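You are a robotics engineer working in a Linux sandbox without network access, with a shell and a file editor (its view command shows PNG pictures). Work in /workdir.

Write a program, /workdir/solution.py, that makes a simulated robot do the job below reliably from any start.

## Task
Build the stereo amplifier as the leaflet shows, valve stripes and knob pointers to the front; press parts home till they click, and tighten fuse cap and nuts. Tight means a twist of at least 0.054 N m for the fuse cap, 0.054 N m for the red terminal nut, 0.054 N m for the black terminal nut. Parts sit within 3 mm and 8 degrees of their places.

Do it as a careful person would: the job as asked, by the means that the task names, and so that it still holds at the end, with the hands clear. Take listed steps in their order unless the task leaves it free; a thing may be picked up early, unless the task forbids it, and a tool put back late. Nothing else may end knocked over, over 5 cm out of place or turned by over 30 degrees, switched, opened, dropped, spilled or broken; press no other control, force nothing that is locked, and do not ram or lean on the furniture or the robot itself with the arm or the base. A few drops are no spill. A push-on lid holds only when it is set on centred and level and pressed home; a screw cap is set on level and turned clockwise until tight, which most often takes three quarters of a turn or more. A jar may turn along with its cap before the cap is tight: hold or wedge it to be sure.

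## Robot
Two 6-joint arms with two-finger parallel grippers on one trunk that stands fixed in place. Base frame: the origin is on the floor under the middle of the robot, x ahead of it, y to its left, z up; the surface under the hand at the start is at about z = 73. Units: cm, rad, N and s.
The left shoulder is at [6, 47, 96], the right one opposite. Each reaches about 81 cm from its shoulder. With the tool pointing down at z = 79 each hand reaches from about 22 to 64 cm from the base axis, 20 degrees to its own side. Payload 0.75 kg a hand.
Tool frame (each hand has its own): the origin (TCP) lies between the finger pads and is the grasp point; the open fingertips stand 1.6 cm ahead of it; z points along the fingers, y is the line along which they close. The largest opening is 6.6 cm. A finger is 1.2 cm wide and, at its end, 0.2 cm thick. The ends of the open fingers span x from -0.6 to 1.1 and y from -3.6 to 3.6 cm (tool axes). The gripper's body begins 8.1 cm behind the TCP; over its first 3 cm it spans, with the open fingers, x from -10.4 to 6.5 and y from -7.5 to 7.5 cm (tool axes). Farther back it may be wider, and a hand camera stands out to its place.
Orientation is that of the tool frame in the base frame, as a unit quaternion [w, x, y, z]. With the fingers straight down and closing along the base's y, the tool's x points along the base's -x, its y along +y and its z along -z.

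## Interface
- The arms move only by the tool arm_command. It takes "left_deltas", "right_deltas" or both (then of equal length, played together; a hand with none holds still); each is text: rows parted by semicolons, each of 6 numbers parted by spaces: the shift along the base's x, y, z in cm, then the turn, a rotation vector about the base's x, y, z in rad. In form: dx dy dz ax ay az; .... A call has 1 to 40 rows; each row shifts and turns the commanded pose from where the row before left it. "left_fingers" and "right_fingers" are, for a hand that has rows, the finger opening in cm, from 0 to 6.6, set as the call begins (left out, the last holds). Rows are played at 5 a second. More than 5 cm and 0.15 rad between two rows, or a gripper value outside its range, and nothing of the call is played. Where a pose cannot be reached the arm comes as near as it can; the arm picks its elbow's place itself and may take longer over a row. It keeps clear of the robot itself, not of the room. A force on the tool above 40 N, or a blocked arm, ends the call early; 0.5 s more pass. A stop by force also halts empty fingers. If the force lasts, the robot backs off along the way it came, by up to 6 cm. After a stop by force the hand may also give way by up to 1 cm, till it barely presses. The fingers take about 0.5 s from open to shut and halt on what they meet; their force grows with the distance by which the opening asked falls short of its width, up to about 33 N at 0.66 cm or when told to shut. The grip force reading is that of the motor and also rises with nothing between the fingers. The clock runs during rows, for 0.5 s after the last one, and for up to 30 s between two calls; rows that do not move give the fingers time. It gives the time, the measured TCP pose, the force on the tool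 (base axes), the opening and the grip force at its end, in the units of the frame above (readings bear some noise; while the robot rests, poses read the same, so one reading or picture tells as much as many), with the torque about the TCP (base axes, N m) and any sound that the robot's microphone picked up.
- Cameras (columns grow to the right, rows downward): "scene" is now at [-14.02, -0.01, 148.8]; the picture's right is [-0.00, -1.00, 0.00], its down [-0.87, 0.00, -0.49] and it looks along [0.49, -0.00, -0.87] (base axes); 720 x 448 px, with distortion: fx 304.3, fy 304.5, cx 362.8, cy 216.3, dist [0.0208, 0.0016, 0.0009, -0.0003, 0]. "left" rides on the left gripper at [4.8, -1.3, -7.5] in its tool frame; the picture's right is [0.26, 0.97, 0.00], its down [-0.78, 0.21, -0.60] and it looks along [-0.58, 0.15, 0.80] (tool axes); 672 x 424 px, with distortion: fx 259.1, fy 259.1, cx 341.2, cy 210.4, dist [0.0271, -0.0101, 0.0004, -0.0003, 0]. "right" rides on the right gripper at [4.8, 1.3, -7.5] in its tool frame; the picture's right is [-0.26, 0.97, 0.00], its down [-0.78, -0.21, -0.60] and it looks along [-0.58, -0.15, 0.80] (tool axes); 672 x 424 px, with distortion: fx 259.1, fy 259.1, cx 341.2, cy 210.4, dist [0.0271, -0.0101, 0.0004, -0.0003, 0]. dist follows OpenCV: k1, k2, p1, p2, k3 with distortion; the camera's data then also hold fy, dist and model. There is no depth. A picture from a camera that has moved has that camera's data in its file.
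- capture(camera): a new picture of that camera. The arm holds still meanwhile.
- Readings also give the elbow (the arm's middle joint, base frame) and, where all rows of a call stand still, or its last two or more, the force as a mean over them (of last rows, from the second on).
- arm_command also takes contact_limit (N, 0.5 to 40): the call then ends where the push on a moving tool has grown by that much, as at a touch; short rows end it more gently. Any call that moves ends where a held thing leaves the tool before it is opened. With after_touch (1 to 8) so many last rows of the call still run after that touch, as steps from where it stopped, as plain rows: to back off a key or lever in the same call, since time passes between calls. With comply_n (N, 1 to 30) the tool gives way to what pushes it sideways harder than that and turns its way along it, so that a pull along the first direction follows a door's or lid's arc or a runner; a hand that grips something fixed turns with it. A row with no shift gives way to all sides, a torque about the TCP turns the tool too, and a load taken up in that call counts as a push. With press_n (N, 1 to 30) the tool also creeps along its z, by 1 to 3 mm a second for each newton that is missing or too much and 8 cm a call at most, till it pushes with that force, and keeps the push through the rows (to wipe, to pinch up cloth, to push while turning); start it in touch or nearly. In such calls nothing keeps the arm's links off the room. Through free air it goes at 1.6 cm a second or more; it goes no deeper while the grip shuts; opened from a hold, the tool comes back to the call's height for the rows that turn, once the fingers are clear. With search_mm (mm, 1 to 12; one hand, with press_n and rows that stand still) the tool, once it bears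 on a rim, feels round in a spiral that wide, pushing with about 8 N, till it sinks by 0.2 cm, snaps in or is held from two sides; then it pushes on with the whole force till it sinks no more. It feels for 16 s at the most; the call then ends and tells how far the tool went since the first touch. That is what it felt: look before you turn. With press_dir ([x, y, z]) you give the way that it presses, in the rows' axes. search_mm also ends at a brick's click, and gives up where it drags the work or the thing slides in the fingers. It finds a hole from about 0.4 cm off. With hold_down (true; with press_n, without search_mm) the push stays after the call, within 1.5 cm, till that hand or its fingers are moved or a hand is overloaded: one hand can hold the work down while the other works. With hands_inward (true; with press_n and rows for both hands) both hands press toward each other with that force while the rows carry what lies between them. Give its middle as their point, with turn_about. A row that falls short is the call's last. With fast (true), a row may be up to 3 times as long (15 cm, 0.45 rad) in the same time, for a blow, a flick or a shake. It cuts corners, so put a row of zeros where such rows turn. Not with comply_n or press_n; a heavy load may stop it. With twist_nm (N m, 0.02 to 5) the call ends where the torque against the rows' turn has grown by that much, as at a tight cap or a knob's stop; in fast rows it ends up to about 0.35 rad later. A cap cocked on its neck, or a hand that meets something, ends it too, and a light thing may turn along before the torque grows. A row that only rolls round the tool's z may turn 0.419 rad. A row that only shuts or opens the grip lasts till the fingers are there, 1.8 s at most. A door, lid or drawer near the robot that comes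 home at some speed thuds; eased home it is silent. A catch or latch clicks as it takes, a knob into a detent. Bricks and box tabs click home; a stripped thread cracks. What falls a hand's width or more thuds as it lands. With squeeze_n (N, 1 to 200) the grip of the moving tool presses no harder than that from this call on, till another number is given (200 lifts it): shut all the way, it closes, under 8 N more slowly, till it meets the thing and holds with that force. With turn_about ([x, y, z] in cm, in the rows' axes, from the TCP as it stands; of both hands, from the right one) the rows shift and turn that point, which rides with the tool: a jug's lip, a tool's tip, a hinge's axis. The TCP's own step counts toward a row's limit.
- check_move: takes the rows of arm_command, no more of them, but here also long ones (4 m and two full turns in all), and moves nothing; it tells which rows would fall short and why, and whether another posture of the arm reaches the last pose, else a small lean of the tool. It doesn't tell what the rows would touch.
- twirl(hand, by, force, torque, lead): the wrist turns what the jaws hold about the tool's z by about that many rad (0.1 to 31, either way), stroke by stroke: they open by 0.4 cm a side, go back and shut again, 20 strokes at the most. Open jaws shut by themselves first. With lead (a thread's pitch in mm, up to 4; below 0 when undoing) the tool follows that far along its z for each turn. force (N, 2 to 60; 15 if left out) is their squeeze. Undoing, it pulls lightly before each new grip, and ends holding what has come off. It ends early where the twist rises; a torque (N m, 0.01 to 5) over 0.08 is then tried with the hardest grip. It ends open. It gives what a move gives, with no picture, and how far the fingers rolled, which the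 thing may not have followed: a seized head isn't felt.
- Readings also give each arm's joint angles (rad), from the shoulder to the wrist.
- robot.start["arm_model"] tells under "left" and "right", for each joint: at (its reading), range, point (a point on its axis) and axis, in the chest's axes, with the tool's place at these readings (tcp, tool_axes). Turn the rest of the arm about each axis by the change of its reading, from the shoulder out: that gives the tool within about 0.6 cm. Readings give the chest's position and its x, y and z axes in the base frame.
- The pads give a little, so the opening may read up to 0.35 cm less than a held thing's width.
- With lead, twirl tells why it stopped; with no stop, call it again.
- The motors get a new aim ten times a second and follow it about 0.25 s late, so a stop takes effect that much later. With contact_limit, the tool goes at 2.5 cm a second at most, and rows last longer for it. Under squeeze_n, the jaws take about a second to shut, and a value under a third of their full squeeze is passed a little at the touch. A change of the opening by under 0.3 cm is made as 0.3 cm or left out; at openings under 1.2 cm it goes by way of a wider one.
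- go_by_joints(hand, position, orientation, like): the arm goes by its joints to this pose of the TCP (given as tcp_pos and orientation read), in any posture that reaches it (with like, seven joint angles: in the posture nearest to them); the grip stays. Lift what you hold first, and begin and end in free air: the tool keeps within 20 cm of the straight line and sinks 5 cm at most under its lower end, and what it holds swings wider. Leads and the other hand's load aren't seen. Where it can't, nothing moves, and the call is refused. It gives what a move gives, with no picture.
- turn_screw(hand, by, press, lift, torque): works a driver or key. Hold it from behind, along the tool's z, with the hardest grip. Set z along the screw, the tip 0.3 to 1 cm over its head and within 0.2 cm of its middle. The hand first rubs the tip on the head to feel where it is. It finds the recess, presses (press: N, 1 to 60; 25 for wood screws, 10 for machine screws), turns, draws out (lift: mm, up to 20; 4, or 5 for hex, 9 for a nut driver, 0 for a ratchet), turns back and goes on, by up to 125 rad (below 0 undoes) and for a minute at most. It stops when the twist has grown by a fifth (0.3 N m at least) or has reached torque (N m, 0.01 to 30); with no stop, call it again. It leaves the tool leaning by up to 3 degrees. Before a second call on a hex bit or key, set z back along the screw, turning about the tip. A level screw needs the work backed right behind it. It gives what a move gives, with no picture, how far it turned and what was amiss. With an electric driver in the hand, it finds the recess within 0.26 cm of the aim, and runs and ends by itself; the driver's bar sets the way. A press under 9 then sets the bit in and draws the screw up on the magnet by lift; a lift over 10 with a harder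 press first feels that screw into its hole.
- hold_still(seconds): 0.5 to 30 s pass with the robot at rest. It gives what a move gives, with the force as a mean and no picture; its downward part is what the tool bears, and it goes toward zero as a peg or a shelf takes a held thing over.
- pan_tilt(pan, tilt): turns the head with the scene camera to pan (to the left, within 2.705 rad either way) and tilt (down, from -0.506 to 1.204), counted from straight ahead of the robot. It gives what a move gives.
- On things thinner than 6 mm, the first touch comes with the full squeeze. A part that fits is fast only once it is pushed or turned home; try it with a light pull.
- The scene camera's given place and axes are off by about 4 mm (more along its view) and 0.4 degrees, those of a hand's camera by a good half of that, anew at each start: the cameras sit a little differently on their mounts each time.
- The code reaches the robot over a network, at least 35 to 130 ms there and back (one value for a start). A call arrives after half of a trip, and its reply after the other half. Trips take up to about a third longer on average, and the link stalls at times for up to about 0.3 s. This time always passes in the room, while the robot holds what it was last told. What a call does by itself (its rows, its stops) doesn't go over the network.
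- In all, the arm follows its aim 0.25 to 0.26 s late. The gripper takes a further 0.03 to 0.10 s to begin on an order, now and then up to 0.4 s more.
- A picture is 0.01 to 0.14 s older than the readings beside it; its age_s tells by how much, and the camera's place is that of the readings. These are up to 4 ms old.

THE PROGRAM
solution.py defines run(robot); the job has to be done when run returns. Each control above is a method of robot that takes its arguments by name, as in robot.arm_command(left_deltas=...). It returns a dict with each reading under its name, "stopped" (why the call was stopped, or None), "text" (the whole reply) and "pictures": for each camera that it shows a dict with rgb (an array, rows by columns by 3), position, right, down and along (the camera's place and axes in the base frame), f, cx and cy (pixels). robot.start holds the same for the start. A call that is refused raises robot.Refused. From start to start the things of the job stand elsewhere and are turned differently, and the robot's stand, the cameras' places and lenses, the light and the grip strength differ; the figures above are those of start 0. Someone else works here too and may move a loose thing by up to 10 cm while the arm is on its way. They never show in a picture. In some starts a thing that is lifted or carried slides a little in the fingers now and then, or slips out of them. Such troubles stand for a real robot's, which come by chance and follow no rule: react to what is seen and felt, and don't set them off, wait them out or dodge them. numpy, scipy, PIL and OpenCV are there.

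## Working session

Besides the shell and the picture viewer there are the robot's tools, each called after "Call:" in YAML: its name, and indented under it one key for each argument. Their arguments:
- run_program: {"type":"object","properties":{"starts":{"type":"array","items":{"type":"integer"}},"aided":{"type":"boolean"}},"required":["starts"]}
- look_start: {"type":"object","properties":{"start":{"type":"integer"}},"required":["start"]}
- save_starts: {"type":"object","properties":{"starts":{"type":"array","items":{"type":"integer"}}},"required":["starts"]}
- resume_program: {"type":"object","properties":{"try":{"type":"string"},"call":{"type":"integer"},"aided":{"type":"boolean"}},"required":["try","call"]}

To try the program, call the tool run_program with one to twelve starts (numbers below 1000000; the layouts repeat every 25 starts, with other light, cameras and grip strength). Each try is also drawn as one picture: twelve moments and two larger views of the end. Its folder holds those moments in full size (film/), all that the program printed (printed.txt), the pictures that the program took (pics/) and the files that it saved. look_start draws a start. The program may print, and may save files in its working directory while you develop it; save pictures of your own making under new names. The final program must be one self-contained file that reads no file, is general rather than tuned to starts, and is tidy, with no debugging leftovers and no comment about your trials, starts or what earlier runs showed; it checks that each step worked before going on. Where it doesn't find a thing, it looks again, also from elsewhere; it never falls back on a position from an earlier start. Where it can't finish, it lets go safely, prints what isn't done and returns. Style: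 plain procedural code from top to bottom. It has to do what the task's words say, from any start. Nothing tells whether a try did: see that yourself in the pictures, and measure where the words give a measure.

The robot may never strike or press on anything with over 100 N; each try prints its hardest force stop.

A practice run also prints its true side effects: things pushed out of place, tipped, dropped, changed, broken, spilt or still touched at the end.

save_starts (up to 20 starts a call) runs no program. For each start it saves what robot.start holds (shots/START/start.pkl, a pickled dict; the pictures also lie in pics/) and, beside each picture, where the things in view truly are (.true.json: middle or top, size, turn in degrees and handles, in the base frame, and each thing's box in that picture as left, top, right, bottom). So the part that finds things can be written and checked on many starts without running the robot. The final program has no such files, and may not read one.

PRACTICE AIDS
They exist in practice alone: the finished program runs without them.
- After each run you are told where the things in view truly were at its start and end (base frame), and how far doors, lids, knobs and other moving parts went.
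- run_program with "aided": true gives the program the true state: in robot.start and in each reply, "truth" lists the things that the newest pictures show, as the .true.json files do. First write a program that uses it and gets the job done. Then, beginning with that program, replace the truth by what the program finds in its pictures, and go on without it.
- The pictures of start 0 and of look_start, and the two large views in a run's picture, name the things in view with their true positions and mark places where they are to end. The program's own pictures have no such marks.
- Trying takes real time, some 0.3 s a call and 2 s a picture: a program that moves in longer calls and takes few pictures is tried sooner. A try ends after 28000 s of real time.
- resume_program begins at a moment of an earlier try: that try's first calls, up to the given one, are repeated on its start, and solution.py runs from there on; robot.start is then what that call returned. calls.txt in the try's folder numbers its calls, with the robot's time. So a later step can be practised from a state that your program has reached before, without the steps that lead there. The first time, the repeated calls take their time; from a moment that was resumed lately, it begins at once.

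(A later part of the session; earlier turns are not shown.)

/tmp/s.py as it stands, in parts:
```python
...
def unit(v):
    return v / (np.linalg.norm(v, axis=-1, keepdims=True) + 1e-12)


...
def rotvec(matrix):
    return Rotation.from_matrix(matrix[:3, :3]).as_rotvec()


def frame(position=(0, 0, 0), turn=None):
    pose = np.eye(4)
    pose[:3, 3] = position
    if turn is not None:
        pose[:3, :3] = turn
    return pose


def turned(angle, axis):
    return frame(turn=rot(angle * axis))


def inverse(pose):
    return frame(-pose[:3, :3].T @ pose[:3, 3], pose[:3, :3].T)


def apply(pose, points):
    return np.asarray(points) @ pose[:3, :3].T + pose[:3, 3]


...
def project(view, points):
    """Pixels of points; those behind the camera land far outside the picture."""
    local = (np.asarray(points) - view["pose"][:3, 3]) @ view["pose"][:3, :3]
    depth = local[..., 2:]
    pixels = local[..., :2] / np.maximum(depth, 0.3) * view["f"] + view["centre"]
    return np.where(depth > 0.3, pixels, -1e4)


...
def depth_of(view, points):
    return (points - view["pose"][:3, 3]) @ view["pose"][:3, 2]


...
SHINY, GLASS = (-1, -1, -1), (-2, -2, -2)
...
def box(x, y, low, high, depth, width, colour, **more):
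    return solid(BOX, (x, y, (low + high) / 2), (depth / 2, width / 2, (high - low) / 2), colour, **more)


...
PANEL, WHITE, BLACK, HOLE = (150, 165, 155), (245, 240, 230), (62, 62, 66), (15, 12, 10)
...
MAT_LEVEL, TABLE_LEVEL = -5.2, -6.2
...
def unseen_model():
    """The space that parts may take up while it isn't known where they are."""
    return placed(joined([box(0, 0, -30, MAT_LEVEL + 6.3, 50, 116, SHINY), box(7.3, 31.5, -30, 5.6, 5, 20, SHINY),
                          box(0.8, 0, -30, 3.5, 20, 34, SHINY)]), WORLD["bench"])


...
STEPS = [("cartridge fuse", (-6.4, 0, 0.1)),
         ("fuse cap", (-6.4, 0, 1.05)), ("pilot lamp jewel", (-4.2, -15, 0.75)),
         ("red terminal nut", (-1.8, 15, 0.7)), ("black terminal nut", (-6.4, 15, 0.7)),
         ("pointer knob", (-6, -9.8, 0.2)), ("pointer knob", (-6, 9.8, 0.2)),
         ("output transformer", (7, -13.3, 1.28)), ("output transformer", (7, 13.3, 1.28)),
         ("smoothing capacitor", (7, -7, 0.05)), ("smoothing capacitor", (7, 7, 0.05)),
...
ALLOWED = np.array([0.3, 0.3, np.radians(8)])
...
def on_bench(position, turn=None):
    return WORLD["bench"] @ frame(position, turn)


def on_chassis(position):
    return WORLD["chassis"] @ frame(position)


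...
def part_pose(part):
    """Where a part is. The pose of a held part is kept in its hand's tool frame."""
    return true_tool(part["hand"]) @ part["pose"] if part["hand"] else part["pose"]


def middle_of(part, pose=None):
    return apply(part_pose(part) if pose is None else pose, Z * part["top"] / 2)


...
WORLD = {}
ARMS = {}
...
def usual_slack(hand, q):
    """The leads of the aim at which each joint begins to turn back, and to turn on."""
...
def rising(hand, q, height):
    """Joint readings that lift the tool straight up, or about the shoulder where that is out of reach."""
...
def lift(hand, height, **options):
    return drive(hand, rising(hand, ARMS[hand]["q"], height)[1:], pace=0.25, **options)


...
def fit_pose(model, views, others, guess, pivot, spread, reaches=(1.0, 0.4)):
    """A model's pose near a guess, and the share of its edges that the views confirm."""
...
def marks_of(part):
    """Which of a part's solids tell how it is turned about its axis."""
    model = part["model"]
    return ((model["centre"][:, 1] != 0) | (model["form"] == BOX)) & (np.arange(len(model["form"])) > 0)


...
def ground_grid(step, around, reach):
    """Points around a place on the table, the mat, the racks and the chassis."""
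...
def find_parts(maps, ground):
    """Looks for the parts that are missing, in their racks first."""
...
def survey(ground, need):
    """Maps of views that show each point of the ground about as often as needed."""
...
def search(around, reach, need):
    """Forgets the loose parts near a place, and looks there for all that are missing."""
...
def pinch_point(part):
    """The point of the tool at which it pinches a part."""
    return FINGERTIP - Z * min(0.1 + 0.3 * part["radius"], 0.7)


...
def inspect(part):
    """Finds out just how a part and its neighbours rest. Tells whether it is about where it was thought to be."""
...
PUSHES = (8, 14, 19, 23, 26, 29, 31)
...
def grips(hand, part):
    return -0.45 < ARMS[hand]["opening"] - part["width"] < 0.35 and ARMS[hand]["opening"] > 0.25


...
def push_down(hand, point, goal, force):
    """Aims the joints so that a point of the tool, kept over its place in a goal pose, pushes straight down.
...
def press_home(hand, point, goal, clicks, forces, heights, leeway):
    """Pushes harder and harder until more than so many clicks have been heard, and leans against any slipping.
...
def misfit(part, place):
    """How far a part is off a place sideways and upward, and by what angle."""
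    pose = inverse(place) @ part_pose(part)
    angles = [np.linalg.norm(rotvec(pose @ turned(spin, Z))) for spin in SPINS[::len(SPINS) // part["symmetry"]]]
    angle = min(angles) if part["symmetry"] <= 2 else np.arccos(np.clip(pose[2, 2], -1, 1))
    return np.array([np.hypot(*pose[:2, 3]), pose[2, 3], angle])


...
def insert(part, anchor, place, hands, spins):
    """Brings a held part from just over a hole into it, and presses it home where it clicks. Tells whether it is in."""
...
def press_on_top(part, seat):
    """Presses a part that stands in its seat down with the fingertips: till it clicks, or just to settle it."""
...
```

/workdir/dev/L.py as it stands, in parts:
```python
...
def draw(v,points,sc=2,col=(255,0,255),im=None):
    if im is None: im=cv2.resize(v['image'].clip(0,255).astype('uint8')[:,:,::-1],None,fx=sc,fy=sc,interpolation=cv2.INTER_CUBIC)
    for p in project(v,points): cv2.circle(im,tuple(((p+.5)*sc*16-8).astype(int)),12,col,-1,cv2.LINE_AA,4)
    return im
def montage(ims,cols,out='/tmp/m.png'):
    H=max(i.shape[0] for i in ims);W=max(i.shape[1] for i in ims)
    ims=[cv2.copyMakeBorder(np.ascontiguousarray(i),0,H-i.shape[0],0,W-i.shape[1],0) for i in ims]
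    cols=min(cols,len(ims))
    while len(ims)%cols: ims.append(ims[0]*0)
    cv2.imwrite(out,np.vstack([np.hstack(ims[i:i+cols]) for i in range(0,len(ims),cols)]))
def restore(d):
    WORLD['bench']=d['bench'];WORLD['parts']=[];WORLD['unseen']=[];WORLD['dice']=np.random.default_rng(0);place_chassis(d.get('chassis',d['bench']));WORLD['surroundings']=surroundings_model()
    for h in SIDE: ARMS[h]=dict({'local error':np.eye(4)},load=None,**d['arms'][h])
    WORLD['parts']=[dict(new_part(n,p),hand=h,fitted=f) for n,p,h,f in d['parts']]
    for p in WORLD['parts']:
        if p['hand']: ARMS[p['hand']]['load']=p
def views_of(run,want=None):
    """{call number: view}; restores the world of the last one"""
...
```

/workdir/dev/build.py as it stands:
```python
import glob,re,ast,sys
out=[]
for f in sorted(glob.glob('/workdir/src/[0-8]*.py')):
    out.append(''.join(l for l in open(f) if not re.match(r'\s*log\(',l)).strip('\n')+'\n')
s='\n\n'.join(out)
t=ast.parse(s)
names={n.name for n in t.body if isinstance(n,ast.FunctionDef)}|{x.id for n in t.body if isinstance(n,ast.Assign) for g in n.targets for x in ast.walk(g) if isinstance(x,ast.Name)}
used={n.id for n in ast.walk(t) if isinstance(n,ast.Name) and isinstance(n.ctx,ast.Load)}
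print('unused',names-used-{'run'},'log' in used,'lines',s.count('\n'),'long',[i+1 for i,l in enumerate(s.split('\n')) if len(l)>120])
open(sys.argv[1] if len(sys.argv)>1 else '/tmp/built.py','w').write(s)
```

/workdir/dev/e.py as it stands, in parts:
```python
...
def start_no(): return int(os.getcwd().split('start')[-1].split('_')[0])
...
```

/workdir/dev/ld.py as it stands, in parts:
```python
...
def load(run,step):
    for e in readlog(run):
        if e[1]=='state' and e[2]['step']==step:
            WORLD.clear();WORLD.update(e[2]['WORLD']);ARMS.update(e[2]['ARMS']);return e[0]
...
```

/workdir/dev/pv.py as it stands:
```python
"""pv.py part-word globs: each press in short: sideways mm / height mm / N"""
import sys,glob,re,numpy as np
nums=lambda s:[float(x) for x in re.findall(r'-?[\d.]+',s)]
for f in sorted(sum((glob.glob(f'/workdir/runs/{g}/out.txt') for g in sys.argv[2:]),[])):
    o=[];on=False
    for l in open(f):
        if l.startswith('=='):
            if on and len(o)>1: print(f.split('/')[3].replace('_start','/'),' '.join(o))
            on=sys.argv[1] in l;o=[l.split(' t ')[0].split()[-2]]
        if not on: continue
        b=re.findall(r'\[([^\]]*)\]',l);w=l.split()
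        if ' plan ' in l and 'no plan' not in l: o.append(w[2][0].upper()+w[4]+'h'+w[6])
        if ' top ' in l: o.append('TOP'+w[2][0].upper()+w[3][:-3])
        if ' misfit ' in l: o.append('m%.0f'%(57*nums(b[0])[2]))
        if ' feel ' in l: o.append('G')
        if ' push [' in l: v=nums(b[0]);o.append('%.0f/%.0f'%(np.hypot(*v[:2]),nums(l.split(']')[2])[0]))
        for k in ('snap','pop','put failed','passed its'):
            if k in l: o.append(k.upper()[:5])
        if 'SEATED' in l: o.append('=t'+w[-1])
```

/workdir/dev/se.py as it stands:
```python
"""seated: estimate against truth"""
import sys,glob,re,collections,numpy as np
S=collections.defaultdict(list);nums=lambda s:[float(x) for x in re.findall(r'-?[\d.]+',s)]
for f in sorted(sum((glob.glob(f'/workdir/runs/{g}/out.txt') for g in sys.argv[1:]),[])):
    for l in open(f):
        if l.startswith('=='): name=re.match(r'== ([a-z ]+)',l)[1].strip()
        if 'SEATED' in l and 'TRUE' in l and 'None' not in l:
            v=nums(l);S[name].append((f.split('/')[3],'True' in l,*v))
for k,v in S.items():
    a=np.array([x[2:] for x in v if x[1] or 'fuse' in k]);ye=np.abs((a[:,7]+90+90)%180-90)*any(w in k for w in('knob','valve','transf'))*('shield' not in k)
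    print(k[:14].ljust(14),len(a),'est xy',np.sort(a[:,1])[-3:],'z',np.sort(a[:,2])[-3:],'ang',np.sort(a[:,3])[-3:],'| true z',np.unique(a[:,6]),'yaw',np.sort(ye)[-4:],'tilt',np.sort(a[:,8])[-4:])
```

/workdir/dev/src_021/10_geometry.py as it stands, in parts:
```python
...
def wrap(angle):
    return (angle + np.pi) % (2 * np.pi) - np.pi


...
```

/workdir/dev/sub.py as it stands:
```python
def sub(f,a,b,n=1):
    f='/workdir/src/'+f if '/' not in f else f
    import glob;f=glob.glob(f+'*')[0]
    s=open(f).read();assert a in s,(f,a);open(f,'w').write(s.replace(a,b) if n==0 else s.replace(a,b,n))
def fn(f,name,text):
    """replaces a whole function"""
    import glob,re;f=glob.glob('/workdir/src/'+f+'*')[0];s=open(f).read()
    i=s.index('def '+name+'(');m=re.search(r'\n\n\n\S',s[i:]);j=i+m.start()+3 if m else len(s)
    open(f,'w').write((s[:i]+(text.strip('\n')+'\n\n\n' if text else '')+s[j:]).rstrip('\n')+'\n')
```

```bash
cd /workdir; for w in "output valve" rectifier capacitor transformer shield; do echo "## $w"; python dev/pv.py "$w" '033_*' | grep -E "TOP|PASSE|PUT|POP| [3-9]/|=t[1-9]" | cut -c1-200; done; python dev/se.py '033_*'
```

```text
## output valve
033/42 -10.5 L60h5.7 L-60h5.7 3/9 3/11 G PASSE m3 0/16 1/21 SNAP 2/25 m1 =t0
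033/44 -10.5 L-53h4.3 5/6 m2 3/9 m1 3/13 m1 TOPR-15 1/14 SNAP 1/17 =t0
033/86 -10.5 L60h5.7 4/6 m2 1/12 1/19 SNAP 1/20 m1 =t0
## rectifier
033/42 0 L-35h4.8 m1 2/12 3/19 m2 3/10 m1 TOPR-35 3/11 3/19 SNAP 3/23 =t0
033/57 0 L-35h4.8 m1 2/6 3/12 m2 4/5 m3 TOPL-35 1/14 SNAP 2/16 =t0
## capacitor
033/29 7 L90h4.0 PUT F L-45h4.5 2/6 m1 1/11 1/18 SNAP 1/26 m0 =t0
033/42 -7 R-45h4.5 3/7 m1 2/13 2/19 2/22 SNAP 2/24 m1 =t0
033/42 7 L-45h4.5 3/6 m2 1/11 SNAP 1/15 m1 =t0
033/44 7 L-45h4.5 3/6 m2 1/10 1/18 SNAP 1/22 m0 =t0
033/51 -7 L-68h3.8 R-35h4.5 2/10 G m11 PUT F R-35h4.5 2/3 m2 1/9 1/15 SNAP 0/20 m1 =t0
033/51 7 L-45h4.5 3/7 m1 3/13 m1 2/13 m1 TOPL-35 3/14 3/20 SNAP 2/23 =t0
033/57 -7 L-90h4.0 R-35h4.5 4/8 m3 2/9 2/17 SNAP 1/18 m1 =t0
033/62 7 L-45h4.5 3/7 m1 2/12 m1 2/13 SNAP 2/17 m1 =t0
## transformer
033/29 -13.3 R127h3.1 PASSE PASSE R-45h2.2 1/1 m1 0/8 1/15 1/20 0/24 SNAP 1/25 m1 =t0
033/29 13.3 L115h3.0 PUT F L-115h3.0 L-45h2.2 m1 0/10 SNAP 0/13 m1 =t0
033/33 13.3 L0h2.5 L-53h2.3 3/-1 m1 1/5 1/12 1/18 1/20 SNAP 1/22 m1 =t0
033/42 -13.3 R-45h2.2 4/5 G m1 1/14 1/19 SNAP 1/24 m1 =t0
## shield
033/35 5.3 R-60h4.1 3/3 m5 1/10 1/16 SNAP 1/19 m1 =t0
cartridge fuse 12 est xy [1.  1.5 2.1] z [-0.3 -0.2 -0.2] ang [2.5 2.7 3.7] | true z [1.6] yaw [0. 0. 0. 0.] tilt [0. 0. 0. 0.]
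fuse cap       12 est xy [0.9 0.9 0.9] z [0.6 0.7 0.8] ang [2.1 2.3 2.4] | true z [2.4] yaw [0. 0. 0. 0.] tilt [0. 0. 0. 0.]
red terminal n 12 est xy [0.5 0.6 0.7] z [0.9 1.2 1.4] ang [1.6 2.3 2.6] | true z [1.6] yaw [0. 0. 0. 0.] tilt [0. 0. 0. 0.]
black terminal 12 est xy [0.7 0.9 1. ] z [1.2 1.2 1.2] ang [2.1 2.2 2.2] | true z [1.6] yaw [0. 0. 0. 0.] tilt [0. 0. 0. 0.]
pointer knob   26 est xy [1.2 1.2 1.4] z [1.6 1.6 2.5] ang [ 5.8  9.7 12.4] | true z [1.4 1.5] yaw [4. 6. 7. 8.] tilt [0. 0. 0. 1.]
output transfo 24 est xy [0.6 0.8 1.2] z [0.6 0.6 0.6] ang [1.  1.2 1.3] | true z [3.3] yaw [1. 1. 1. 1.] tilt [0. 0. 0. 0.]
smoothing capa 24 est xy [0.8 1.4 1.5] z [-0.   0.1  0.3] ang [0.7 0.8 1. ] | true z [2.9] yaw [0. 0. 0. 0.] tilt [0. 0. 0. 0.]
small driver v 24 est xy [0.6 0.8 1.5] z [0.5 0.8 0.9] ang [4.5 4.6 4.6] | true z [3.1 3.2] yaw [1. 2. 4. 4.] tilt [4. 5. 5. 5.]
valve shield   24 est xy [0.2 0.3 0.5] z [0.6 0.7 0.7] ang [0.3 0.3 1.1] | true z [3.2] yaw [0. 0. 0. 0.] tilt [0. 0. 0. 0.]
output valve   24 est xy [0.8 0.8 1.2] z [1.4 1.5 1.6] ang [1.5 3.2 3.3] | true z [4.8] yaw [1. 1. 3. 3.] tilt [0. 0. 0. 0.]
rectifier valv 12 est xy [0.5 0.8 1.3] z [0.9 0.9 1.1] ang [0.9 1.4 1.7] | true z [5.3] yaw [1. 1. 1. 1.] tilt [0. 0. 0. 0.]
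pilot lamp jew 2 est xy [0.6 0.9] z [-1.  -0.5] ang [1.6 4.5] | true z [1.2] yaw [0. 0.] tilt [0. 0.]
```

```bash
cd /workdir; for r in runs/033_*; do awk -v r=$(basename $r) '/^== /{on=($0 ~ /small driver/); if(on) printf("\n%s: ", r)} on && /hover/{h=1} on && /sink/{gsub(/[][]/,""); s=$5} on && / push /{gsub(/[][]/,""); if(h)printf("[s%s] ",s); h=0; printf("%s ", $5)} on && / feel /{gsub(/[][]/,""); printf("G%s ", $5)} on && /misfit/{gsub(/[][]/,""); printf("(%s %d)%s ", $4,57*$5, ($8=="True"?"*":""))}' $r/out.txt; done | cut -c1-250
```

```text
033_start28: [s6.7] 3.7 (0.56 1) 5.9 (0.63 1) [s4.8] 3.3 (0.34 0) 3.7 2.9 0.7 (0.13 6) 1.2 0.6 (0.04 4)* 
033_start28: [s6.4] 5.3 G2.3 (0.35 6) 3.1 3.1 -0.4 (0.05 3)* -1.7 -2.0 
033_start29: [s6.0] 4.2 (0.63 0) 4.4 -0.0 (0.02 1)* 
033_start29: [s5.8] 5.1 G2.7 (0.33 2) 3.9 -0.3 (0.02 1)* 
033_start33: [s5.3] 3.5 (0.36 1) 3.7 3.2 0.3 (0.06 5)* -1.4 -2.1 
033_start33: [s5.2] 3.9 (0.45 0) 4.1 3.5 -0.5 (0.02 3)* 
033_start35: [s5.9] 3.5 (0.34 0) 3.1 0.1 (-0.00 1)* 
033_start35: [s6.0] 3.2 (-0.03 0)* 
033_start39: [s6.4] 6.3 G7.1 (0.75 2) [s5.7] 3.0 (0.31 0) 2.9 2.7 -0.5 (-0.00 1)* 
033_start39: [s6.2] 3.2 (0.36 0) 3.5 -0.7 (-0.02 1)* 
033_start41: [s5.9] 5.0 G3.0 (0.51 12) [s6.2] 5.1 4.6 (0.44 1) 3.7 2.7 -0.5 (0.05 4)* -1.7 -1.9 
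033_start41: [s6.0] 4.8 G3.8 (0.39 2) 5.1 (0.54 0) [s5.7] 5.2 4.7 4.5 (0.43 1) 3.9 3.9 2.1 (0.33 3) 3.7 2.8 -0.7 (-0.02 0)* 
033_start42: [s5.0] 3.3 (0.38 1) 3.8 2.3 0.3 (0.12 7) 0.3 (0.05 5)* 
033_start42: [s6.8] 4.7 G1.8 (0.35 9) 2.0 -1.1 (-0.04 0)* 
033_start44: [s5.6] 4.2 (0.40 0) 3.6 3.3 0.1 (0.06 5)* 
033_start44: [s6.2] 4.8 G2.5 (0.37 8) -0.3 (-0.02 0)* 
033_start51: [s5.3] 4.6 (0.44 6) 6.0 (0.60 2) [s5.0] 3.0 (0.32 3) 2.5 -0.2 (0.08 7)* -0.8 -1.0 
033_start51: [s5.0] 2.9 (0.34 0) 3.0 2.7 -0.3 (0.14 7)* -1.8 -2.1 
033_start57: [s5.7] 5.5 G2.6 (0.42 9) (-0.01 0) [s5.2] 3.8 (0.37 1) 4.2 0.2 (0.00 2)* 
033_start57: [s6.2] 3.4 (0.43 0) 4.0 3.4 0.0 (-0.00 2)* 
033_start62: [s6.4] 3.8 (0.39 0) 3.6 2.5 (0.33 7) 5.7 (0.59 3) [s5.5] 3.4 (0.43 2) 3.6 1.1 (0.19 9) [s6.6] 6.7 G-0.3 (0.01 1) [s6.4] 3.9 (0.60 0) 5.6 (0.68 0) [s6.1] 3.9 (0.43 0) 4.3 3.7 1.0 (0.17 5) 1.2 (0.10 2)* 
033_start62: [s5.5] 3.0 (0.33 0) 3.4 2.9 -0.8 (-0.01 2)* 
033_start86: [s6.1] 4.7 G6.6 (0.99 1) [s5.6] 3.9 (0.42 0) 3.7 0.1 (0.04 2)* 
033_start86: [s5.1] 3.1 (0.40 0) 3.6 2.5 -0.4 (0.07 6)* -1.1 -1.6 
```

```bash
cd /workdir; cp -r src dev/src_033; python - <<'E'
import sys; sys.path.insert(0,'dev')
from sub import sub,fn
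sub('42','grips=(1.4, 2.4, 3.5)','grips=(2.5, 1.4, 3.5)',1)
sub('42','''                          box(-0.73, 0, 2.09, 2.11, 1.32, 0.26, BLACK)], 1.43, (1.3, 0.8), 1.4, 0.2, symmetry=1),''',
'''                          box(-0.73, 0, 2.09, 2.11, 1.32, 0.26, BLACK)],
                         1.43, (1.3, 0.8), 1.4, 0.2, symmetry=1, pushes=3),''',1)
sub('65','''        press_home(hand, point, goal, clicks, PUSHES[:part["pushes"]], heights, 0.22)''',
'''        leeway = 0.15 + 0.04 * math.dist(point, pinch_point(part))
        press_home(hand, point, goal, clicks, PUSHES[:part["pushes"]], heights, leeway)''',1)
sub('65','''        for spin in np.radians(spins):
            push_down(hand, point, place @ turned(spin, Z) @ inverse(held), 5 if spin else 7)
''','''        pushes = [(spin, 5 if spin else 7) for spin in np.radians(spins)] + [(0, 11)] * (part["fastening"] == "click")
        for spin, force in pushes:
            push_down(hand, point, place @ turned(spin, Z) @ inverse(held), force)
''',1)
fn('65','misfit','''def misfit(part, place):
    """How far a part is off a place sideways and upward, and by what angle. A squat part's lean is seen only roughly."""
    pose, ways = inverse(place) @ part_pose(part), part["symmetry"]
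    lean = max(np.arccos(np.clip(pose[2, 2], -1, 1)) - 0.06 * (part["top"] < 2.2), 0)
    spin = wrap(ways * np.arctan2(pose[1, 0], pose[0, 0])) / ways if ways <= 2 else 0
    return np.array([np.hypot(*pose[:2, 3]), pose[2, 3], np.hypot(lean, spin)])
''')
sub('65','''            lift(hand, 3.0, rest=1)
            if grips(hand, part):
''','''            lifted = rising(hand, ARMS[hand]["q"], 3.0)[-1]
            lift(hand, 3.0, rest=1)
            ARMS[hand]["droop"] = np.clip(ARMS[hand]["q"][1] - lifted[1], 0, 0.07)
            if grips(hand, part):
''',1)
sub('65','''    ARMS[hand]["load"] = None
''','''    ARMS[hand].update(load=None, droop=0)
''',1)
sub('50','''"local error": np.eye(4), "load": None}''','''"local error": np.eye(4), "load": None, "droop": 0}''',1)
sub('50','''        slack = usual_slack(hand, q)
        aims.append(''','''        slack = usual_slack(hand, q)
        slack[0, 1] -= arm["droop"]
        aims.append(''',1)
sub('50','''with each aim set ahead by the joints' slack."""''','''with each aim set ahead by the joints' slack and the droop under a load."""''',1)
sub('56','''def resting_pose(''','''def by_pointer(part, pose, views, others):
    """A knob's pose, turned as its pointer runs in the views. Other parts keep their pose."""
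    model, spins, weights = dict(part["model"], weight=marks_of(part) * 1.0), [0], [0.02]
    pivot = pose @ frame(model["centre"][-1])
    for view in views if part["name"] == "pointer knob" else []:
        fit, match = fit_pose(model, [view], others, pose, pivot, POINTER_SPREAD, (0.5,))
        spins.append(rotvec(inverse(pose) @ fit)[2])
        weights.append(match * unit(apply(inverse(pivot), view["pose"][:3, 3]))[2] ** 2)
    return pose @ turned(np.average(spins, weights=weights), Z)


def resting_pose(''',1)
sub('56','''    return pose, match, best - max''','''    return by_pointer(part, pose, views, others), match, best - max''',1)
sub('56','''0.08, 0.08, 0.2])
''','''0.08, 0.08, 0.2])
POINTER_SPREAD = np.array([0.1, 0.1, 0.001, 0.001, 0.001, 0.15])
''',1)
sub('62','''    part.update(pose=inverse(tool) @ pose, match''','''    part.update(pose=inverse(tool) @ by_pointer(part, pose, views, others), match''',1)
sub('58','''GROUND = np.array([(-23, -56), (21, 56.1)])''','''GROUND = np.array([(-23, -61), (36, 61.1)])''',1)
fn('59','search','''def search(around, reach, need):
    """Looks for all missing parts, as far from a place as given along x and y."""
    WORLD["unseen"] = [unseen_model()]
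    maps = survey(ground_grid(2, around, reach) + 0.8 * Z, need)
    WORLD["unseen"] = []
    if maps:
        find_parts(maps, ground_grid(0.5, around, reach))
    log("search", maps, reach)


def search_near(place):
    """Forgets the loose parts near a place, and looks for them anew."""
    WORLD["parts"] = [part for part in WORLD["parts"] if part["fitted"] or math.dist(middle_of(part), place) > 9]
    search(place, 14, 3)


def search_everywhere(effort):
    """Forgets all loose parts and looks for them anew; with more effort, farther out and in more views."""
    WORLD["parts"] = [part for part in WORLD["parts"] if part["fitted"]]
    search(on_bench((-1, 0, 0))[:3, 3], np.array([22, 56.1]) + 8 * effort, 2.5 + 1.2 * effort)
''')
sub('80','''def search_everywhere(need):
    search(WORLD["bench"][:3, 3], 100, need)


''','',1)
sub('80','search(middle_of(part), 14, 3)','search_near(middle_of(part))',1)
sub('80','''                search_everywhere(4 + searches)
                searches += 1
''','''                searches += 1
                search_everywhere(searches)
''',1)
sub('80','''            for need in (2.5, 5):
                if len(WORLD["parts"]) < len(STEPS):
                    search_everywhere(need)''','''            for effort in (0, 1):
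                if len(WORLD["parts"]) < len(STEPS):
                    search_everywhere(effort)''',1)
sub('80','''def fasten(''','''def latched_parts():
    return [part for part in WORLD["parts"] if part["fitted"] and part["fastening"] == "click"]


def fasten(''',1)
sub('80','''    if part["fastening"] == "click" and not (part["fast"] and np.all(misfit(part, on_chassis(seat)) < 0.6 * ALLOWED)):
        press_on_top(part, seat)
        inspect(part)
''','''    if part["fastening"] == "click":
        part["fast"] |= WORLD["clicks"] > len(latched_parts())
        if not (part["fast"] and np.all(misfit(part, on_chassis(seat)) < 0.6 * ALLOWED)):
            press_on_top(part, seat)
            inspect(part)
''',1)
sub('80','''    latched = [part for part in WORLD["parts"] if part["fitted"] and part["fastening"] == "click"]
    for''','''    latched = latched_parts()
    for''',1)
E
python dev/build.py /tmp/s.py; sed -i "s/ARMS\[h\]=dict({'local error':np.eye(4)},/ARMS[h]=dict({'local error':np.eye(4),'droop':0},/" dev/L.py; grep -n "def wrap" -A3 src/10*.py; grep -n "def look_from" -A32 src/55*.py; ls runs/033_start41/film | head -20
```

```text
unused set() False lines 2335 long [2031]
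177:def look_from(hand, target, eyes, costs, novelty=0.0):
178-    """Points a hand's camera at a target from the cheapest place that it can get to. Tells whether it could."""
179-    arm, mount = ARMS[hand], camera_mount(hand)
180-    sights = pointing(CLEAR_SIGHTS @ mount[:3, :3].T)
181-    holds = np.array([[rot(roll * Z) @ sight.T for roll in SPINS[::2]] for sight in sights])
182-    tools = np.tile(np.eye(4), (len(eyes),) + holds.shape[:2] + (1, 1))
183-    tools[..., :3, :3] = pointing(target - eyes)[:, None, None] @ holds
184-    tools[..., :3, 3] = eyes[:, None, None] - tools[..., :3, :3] @ mount[:3, 3]
185-    q = joints_for(hand, tools, 0.1)
186-    costs = costs[:, None, None] + SIGHT_COSTS[:, None] + 0.3 * posture_cost(q) + 0.1 * np.abs(q - arm["q"]).max(-1)
187-    for told in arm["sightings"] if novelty else []:
188-        costs += novelty * np.exp(-np.sum(((q - told["q"]) * (2, 2, 2, 1.5, 1.5, 0.6)) ** 2, -1) / 2)
189-    order = np.argsort(np.nan_to_num(costs, nan=np.inf), axis=None)[:np.isfinite(costs).sum()]
190-    model, tries = all_obstacles(hand), 0
191-    for some in np.array_split(order, 1 + len(order) // 200):
192-        balls = moved_balls(tools.reshape(-1, 4, 4)[some], SHUT_HAND + WIDE_OPEN * HAND_SPREAD)
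193-        for k in some[room(model, balls, 2).min(-1, initial=2) > 1.3][:3]:
194-            if travel(hand, q.reshape(-1, 6)[k], WIDE_OPEN):
195-                return True
196-            tries += 1
197-        if tries > 8:
198-            break
199-    return False
200-
201-
202-def find_bench():
203-    """Finds the chassis, and with it the mat and the racks, with the head's camera."""
204-    model = joined([chassis_model(), bench_model()])
205-    eye = np.array([-40.0, 0, 70])
206-    ways = unit(np.mgrid[-17:18:1.2, -48:48:1.2, MAT_LEVEL:0:10].reshape(3, -1).T - eye)
207-    first, depth, normal = cast(model, eye, ways)
208-    points, colours = eye + ways * depth[:, None], shaded(model, first, normal)
209-    for pan, tilt in ((0, 0.9), (0.3, 0.8), (-0.3, 0.8)):
00_0s.png
01_96s.png
02_175s.png
03_360s.png
04_571s.png
05_1000s.png
06_1244s.png
07_1722s.png
08_2119s.png
09_2890s.png
10_3381s.png
11_3783s.png
```

View /workdir/runs/033_start41/film.png

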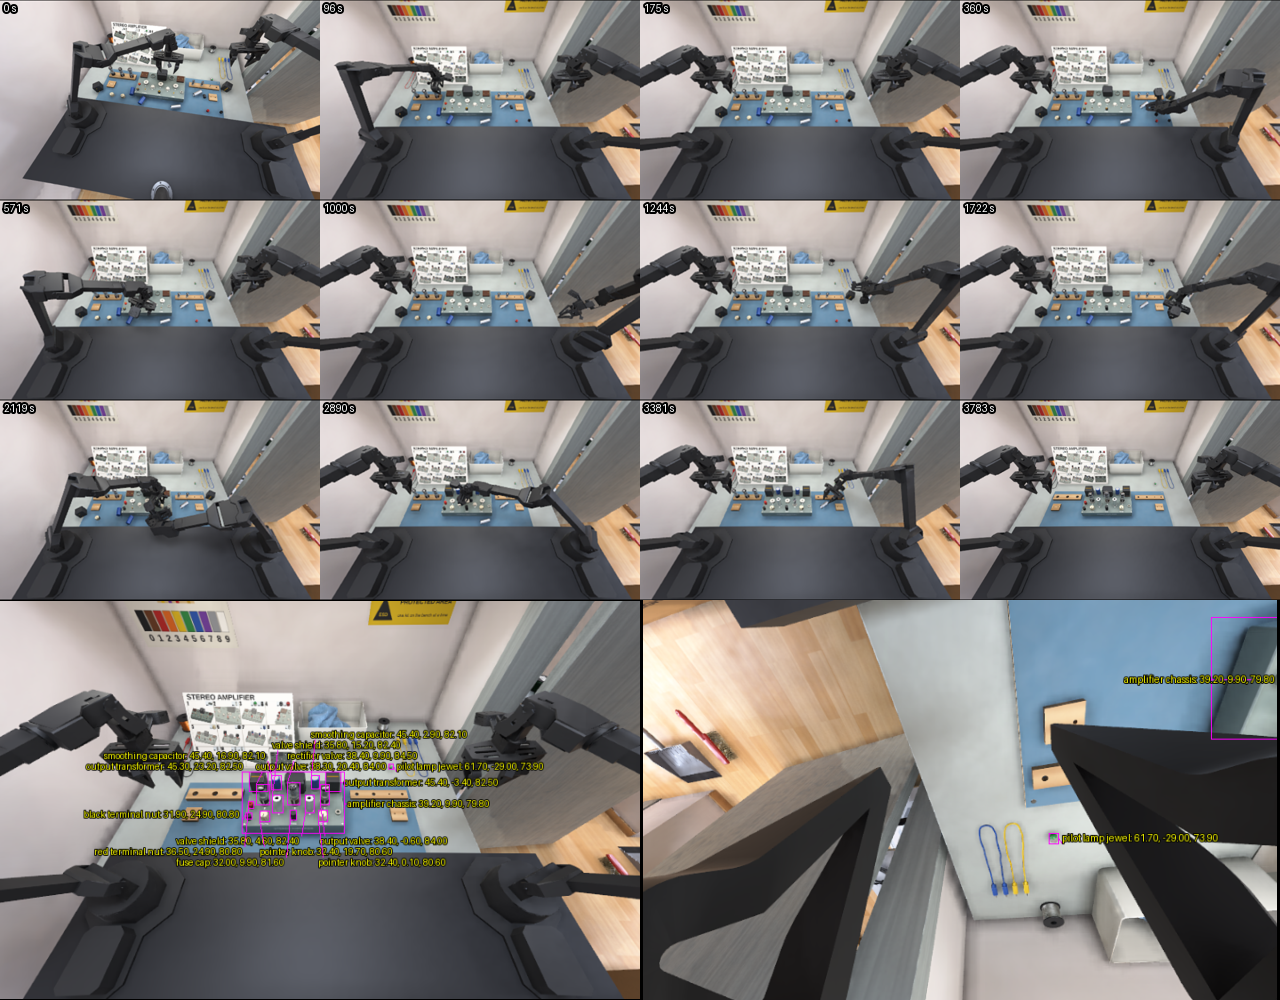

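```bash
cd /workdir; grep -n "wrap" src/10*.py dev/*.py | head -4; cat > /tmp/a.py <<'E'
import sys; sys.path.insert(0,'/workdir/dev')
from L import *
V=views_of('033_start41',set(range(0,523)))
ims=[]
for c in ((30,53,-5),(30,-50,-5)):
    c=on_bench(c)[:3,3]
    S=sorted(V.values(),key=lambda v:np.linalg.norm(project(v,c[None])[0]-(336,130))+2*np.linalg.norm(v['pose'][:3,3]-c)+1e4*(depth_of(v,c[None])[0]<1))
    for v in S[:4:2]:
        P=np.array([on_bench((x,y,-6.2))[:3,3] for x in (21,29,36) for y in range(-61,62,2)]);P=P[depth_of(v,P)>5]
        ims.append(draw(v,P,sc=1))
montage(ims,2)
E
python /tmp/a.py
```

```text
dev/e.py:27:def yaw_of(pose): return np.degrees(wrap(np.arctan2(pose[1,0],pose[0,0])-np.pi/2))
dev/ky.py:5:def yaw_of(pose): return np.degrees(wrap(np.arctan2(pose[1,0],pose[0,0])-np.pi/2))
dev/old.py:24:def wrap(angle): return (angle + np.pi) % (2 * np.pi) - np.pi
dev/vy.py:6:def yaw_of(pose): return np.degrees(wrap(np.arctan2(pose[1,0],pose[0,0])-np.pi/2))
```

View /tmp/m.png

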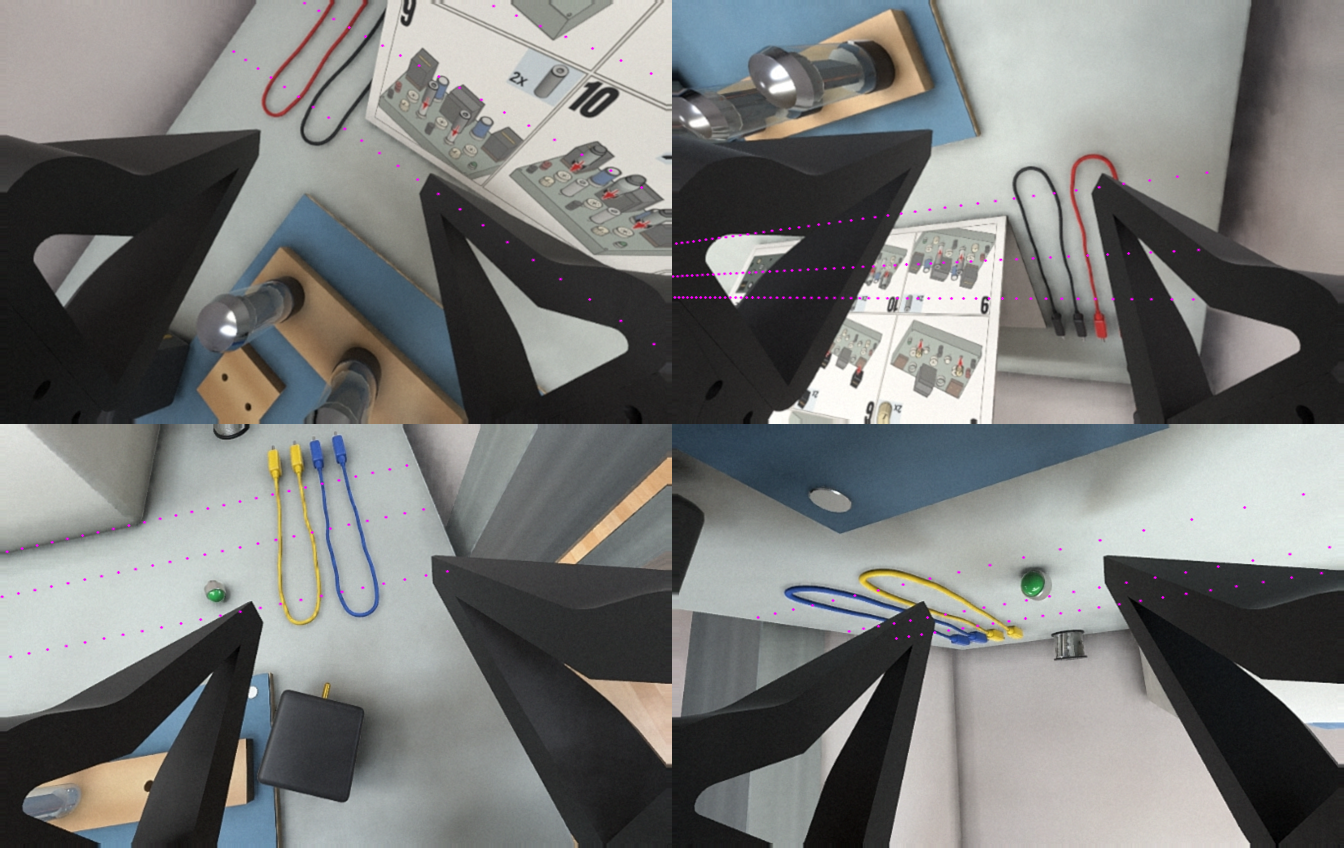

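```bash
cd /workdir; python - <<'E'
import sys; sys.path.insert(0,'dev')
from sub import sub,fn
sub('58','(36, 61.1)','(33, 61.1)',1)
sub('65','wrap(ways * np.arctan2(pose[1, 0], pose[0, 0])) / ways','np.angle(complex(*pose[:2, 0]) ** ways) / ways',1)
sub('65',''' A squat part's lean is seen only roughly."""''',''' A squat part's lean is seen roughly."""''',1)
sub('40','''                          box(43, -97, -30, 90, 60, 60, SHINY)])''','''                          box(43, -97, -30, 90, 60, 60, SHINY), box(31, 22.7, -30, TABLE_LEVEL + 2, 12, 44, SHINY)])''',1)
sub('40','box(0, 0, -30, MAT_LEVEL + 6.3, 50, 116, SHINY)','box(4, 0, -30, MAT_LEVEL + 6.3, 58, 122, SHINY)',1)
E
cat >> dev/build.py <<'E'
import symtable,builtins
_s=open(sys.argv[1]).read();_t=symtable.symtable(_s,'s','exec');_g={s.get_name() for s in _t.get_symbols() if s.is_assigned() or s.is_imported()}|set(dir(builtins))
def _u(t): return {s.get_name() for s in t.get_symbols() if s.is_global() and s.get_name() not in _g}.union(*map(_u,t.get_children()))
print('undefined',_u(_t))
E
python dev/build.py /tmp/s.py; cat > solution.py <<'E'
import sys; sys.path.insert(0,'/workdir/dev'); import e; e.ONLY[:]={41:[0,1,2,11,12],29:[7,8,11,12]}.get(e.start_no(),[5,11,12]); run=e.run
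E
```

```text
unused set() False lines 2335 long []
undefined set()
```

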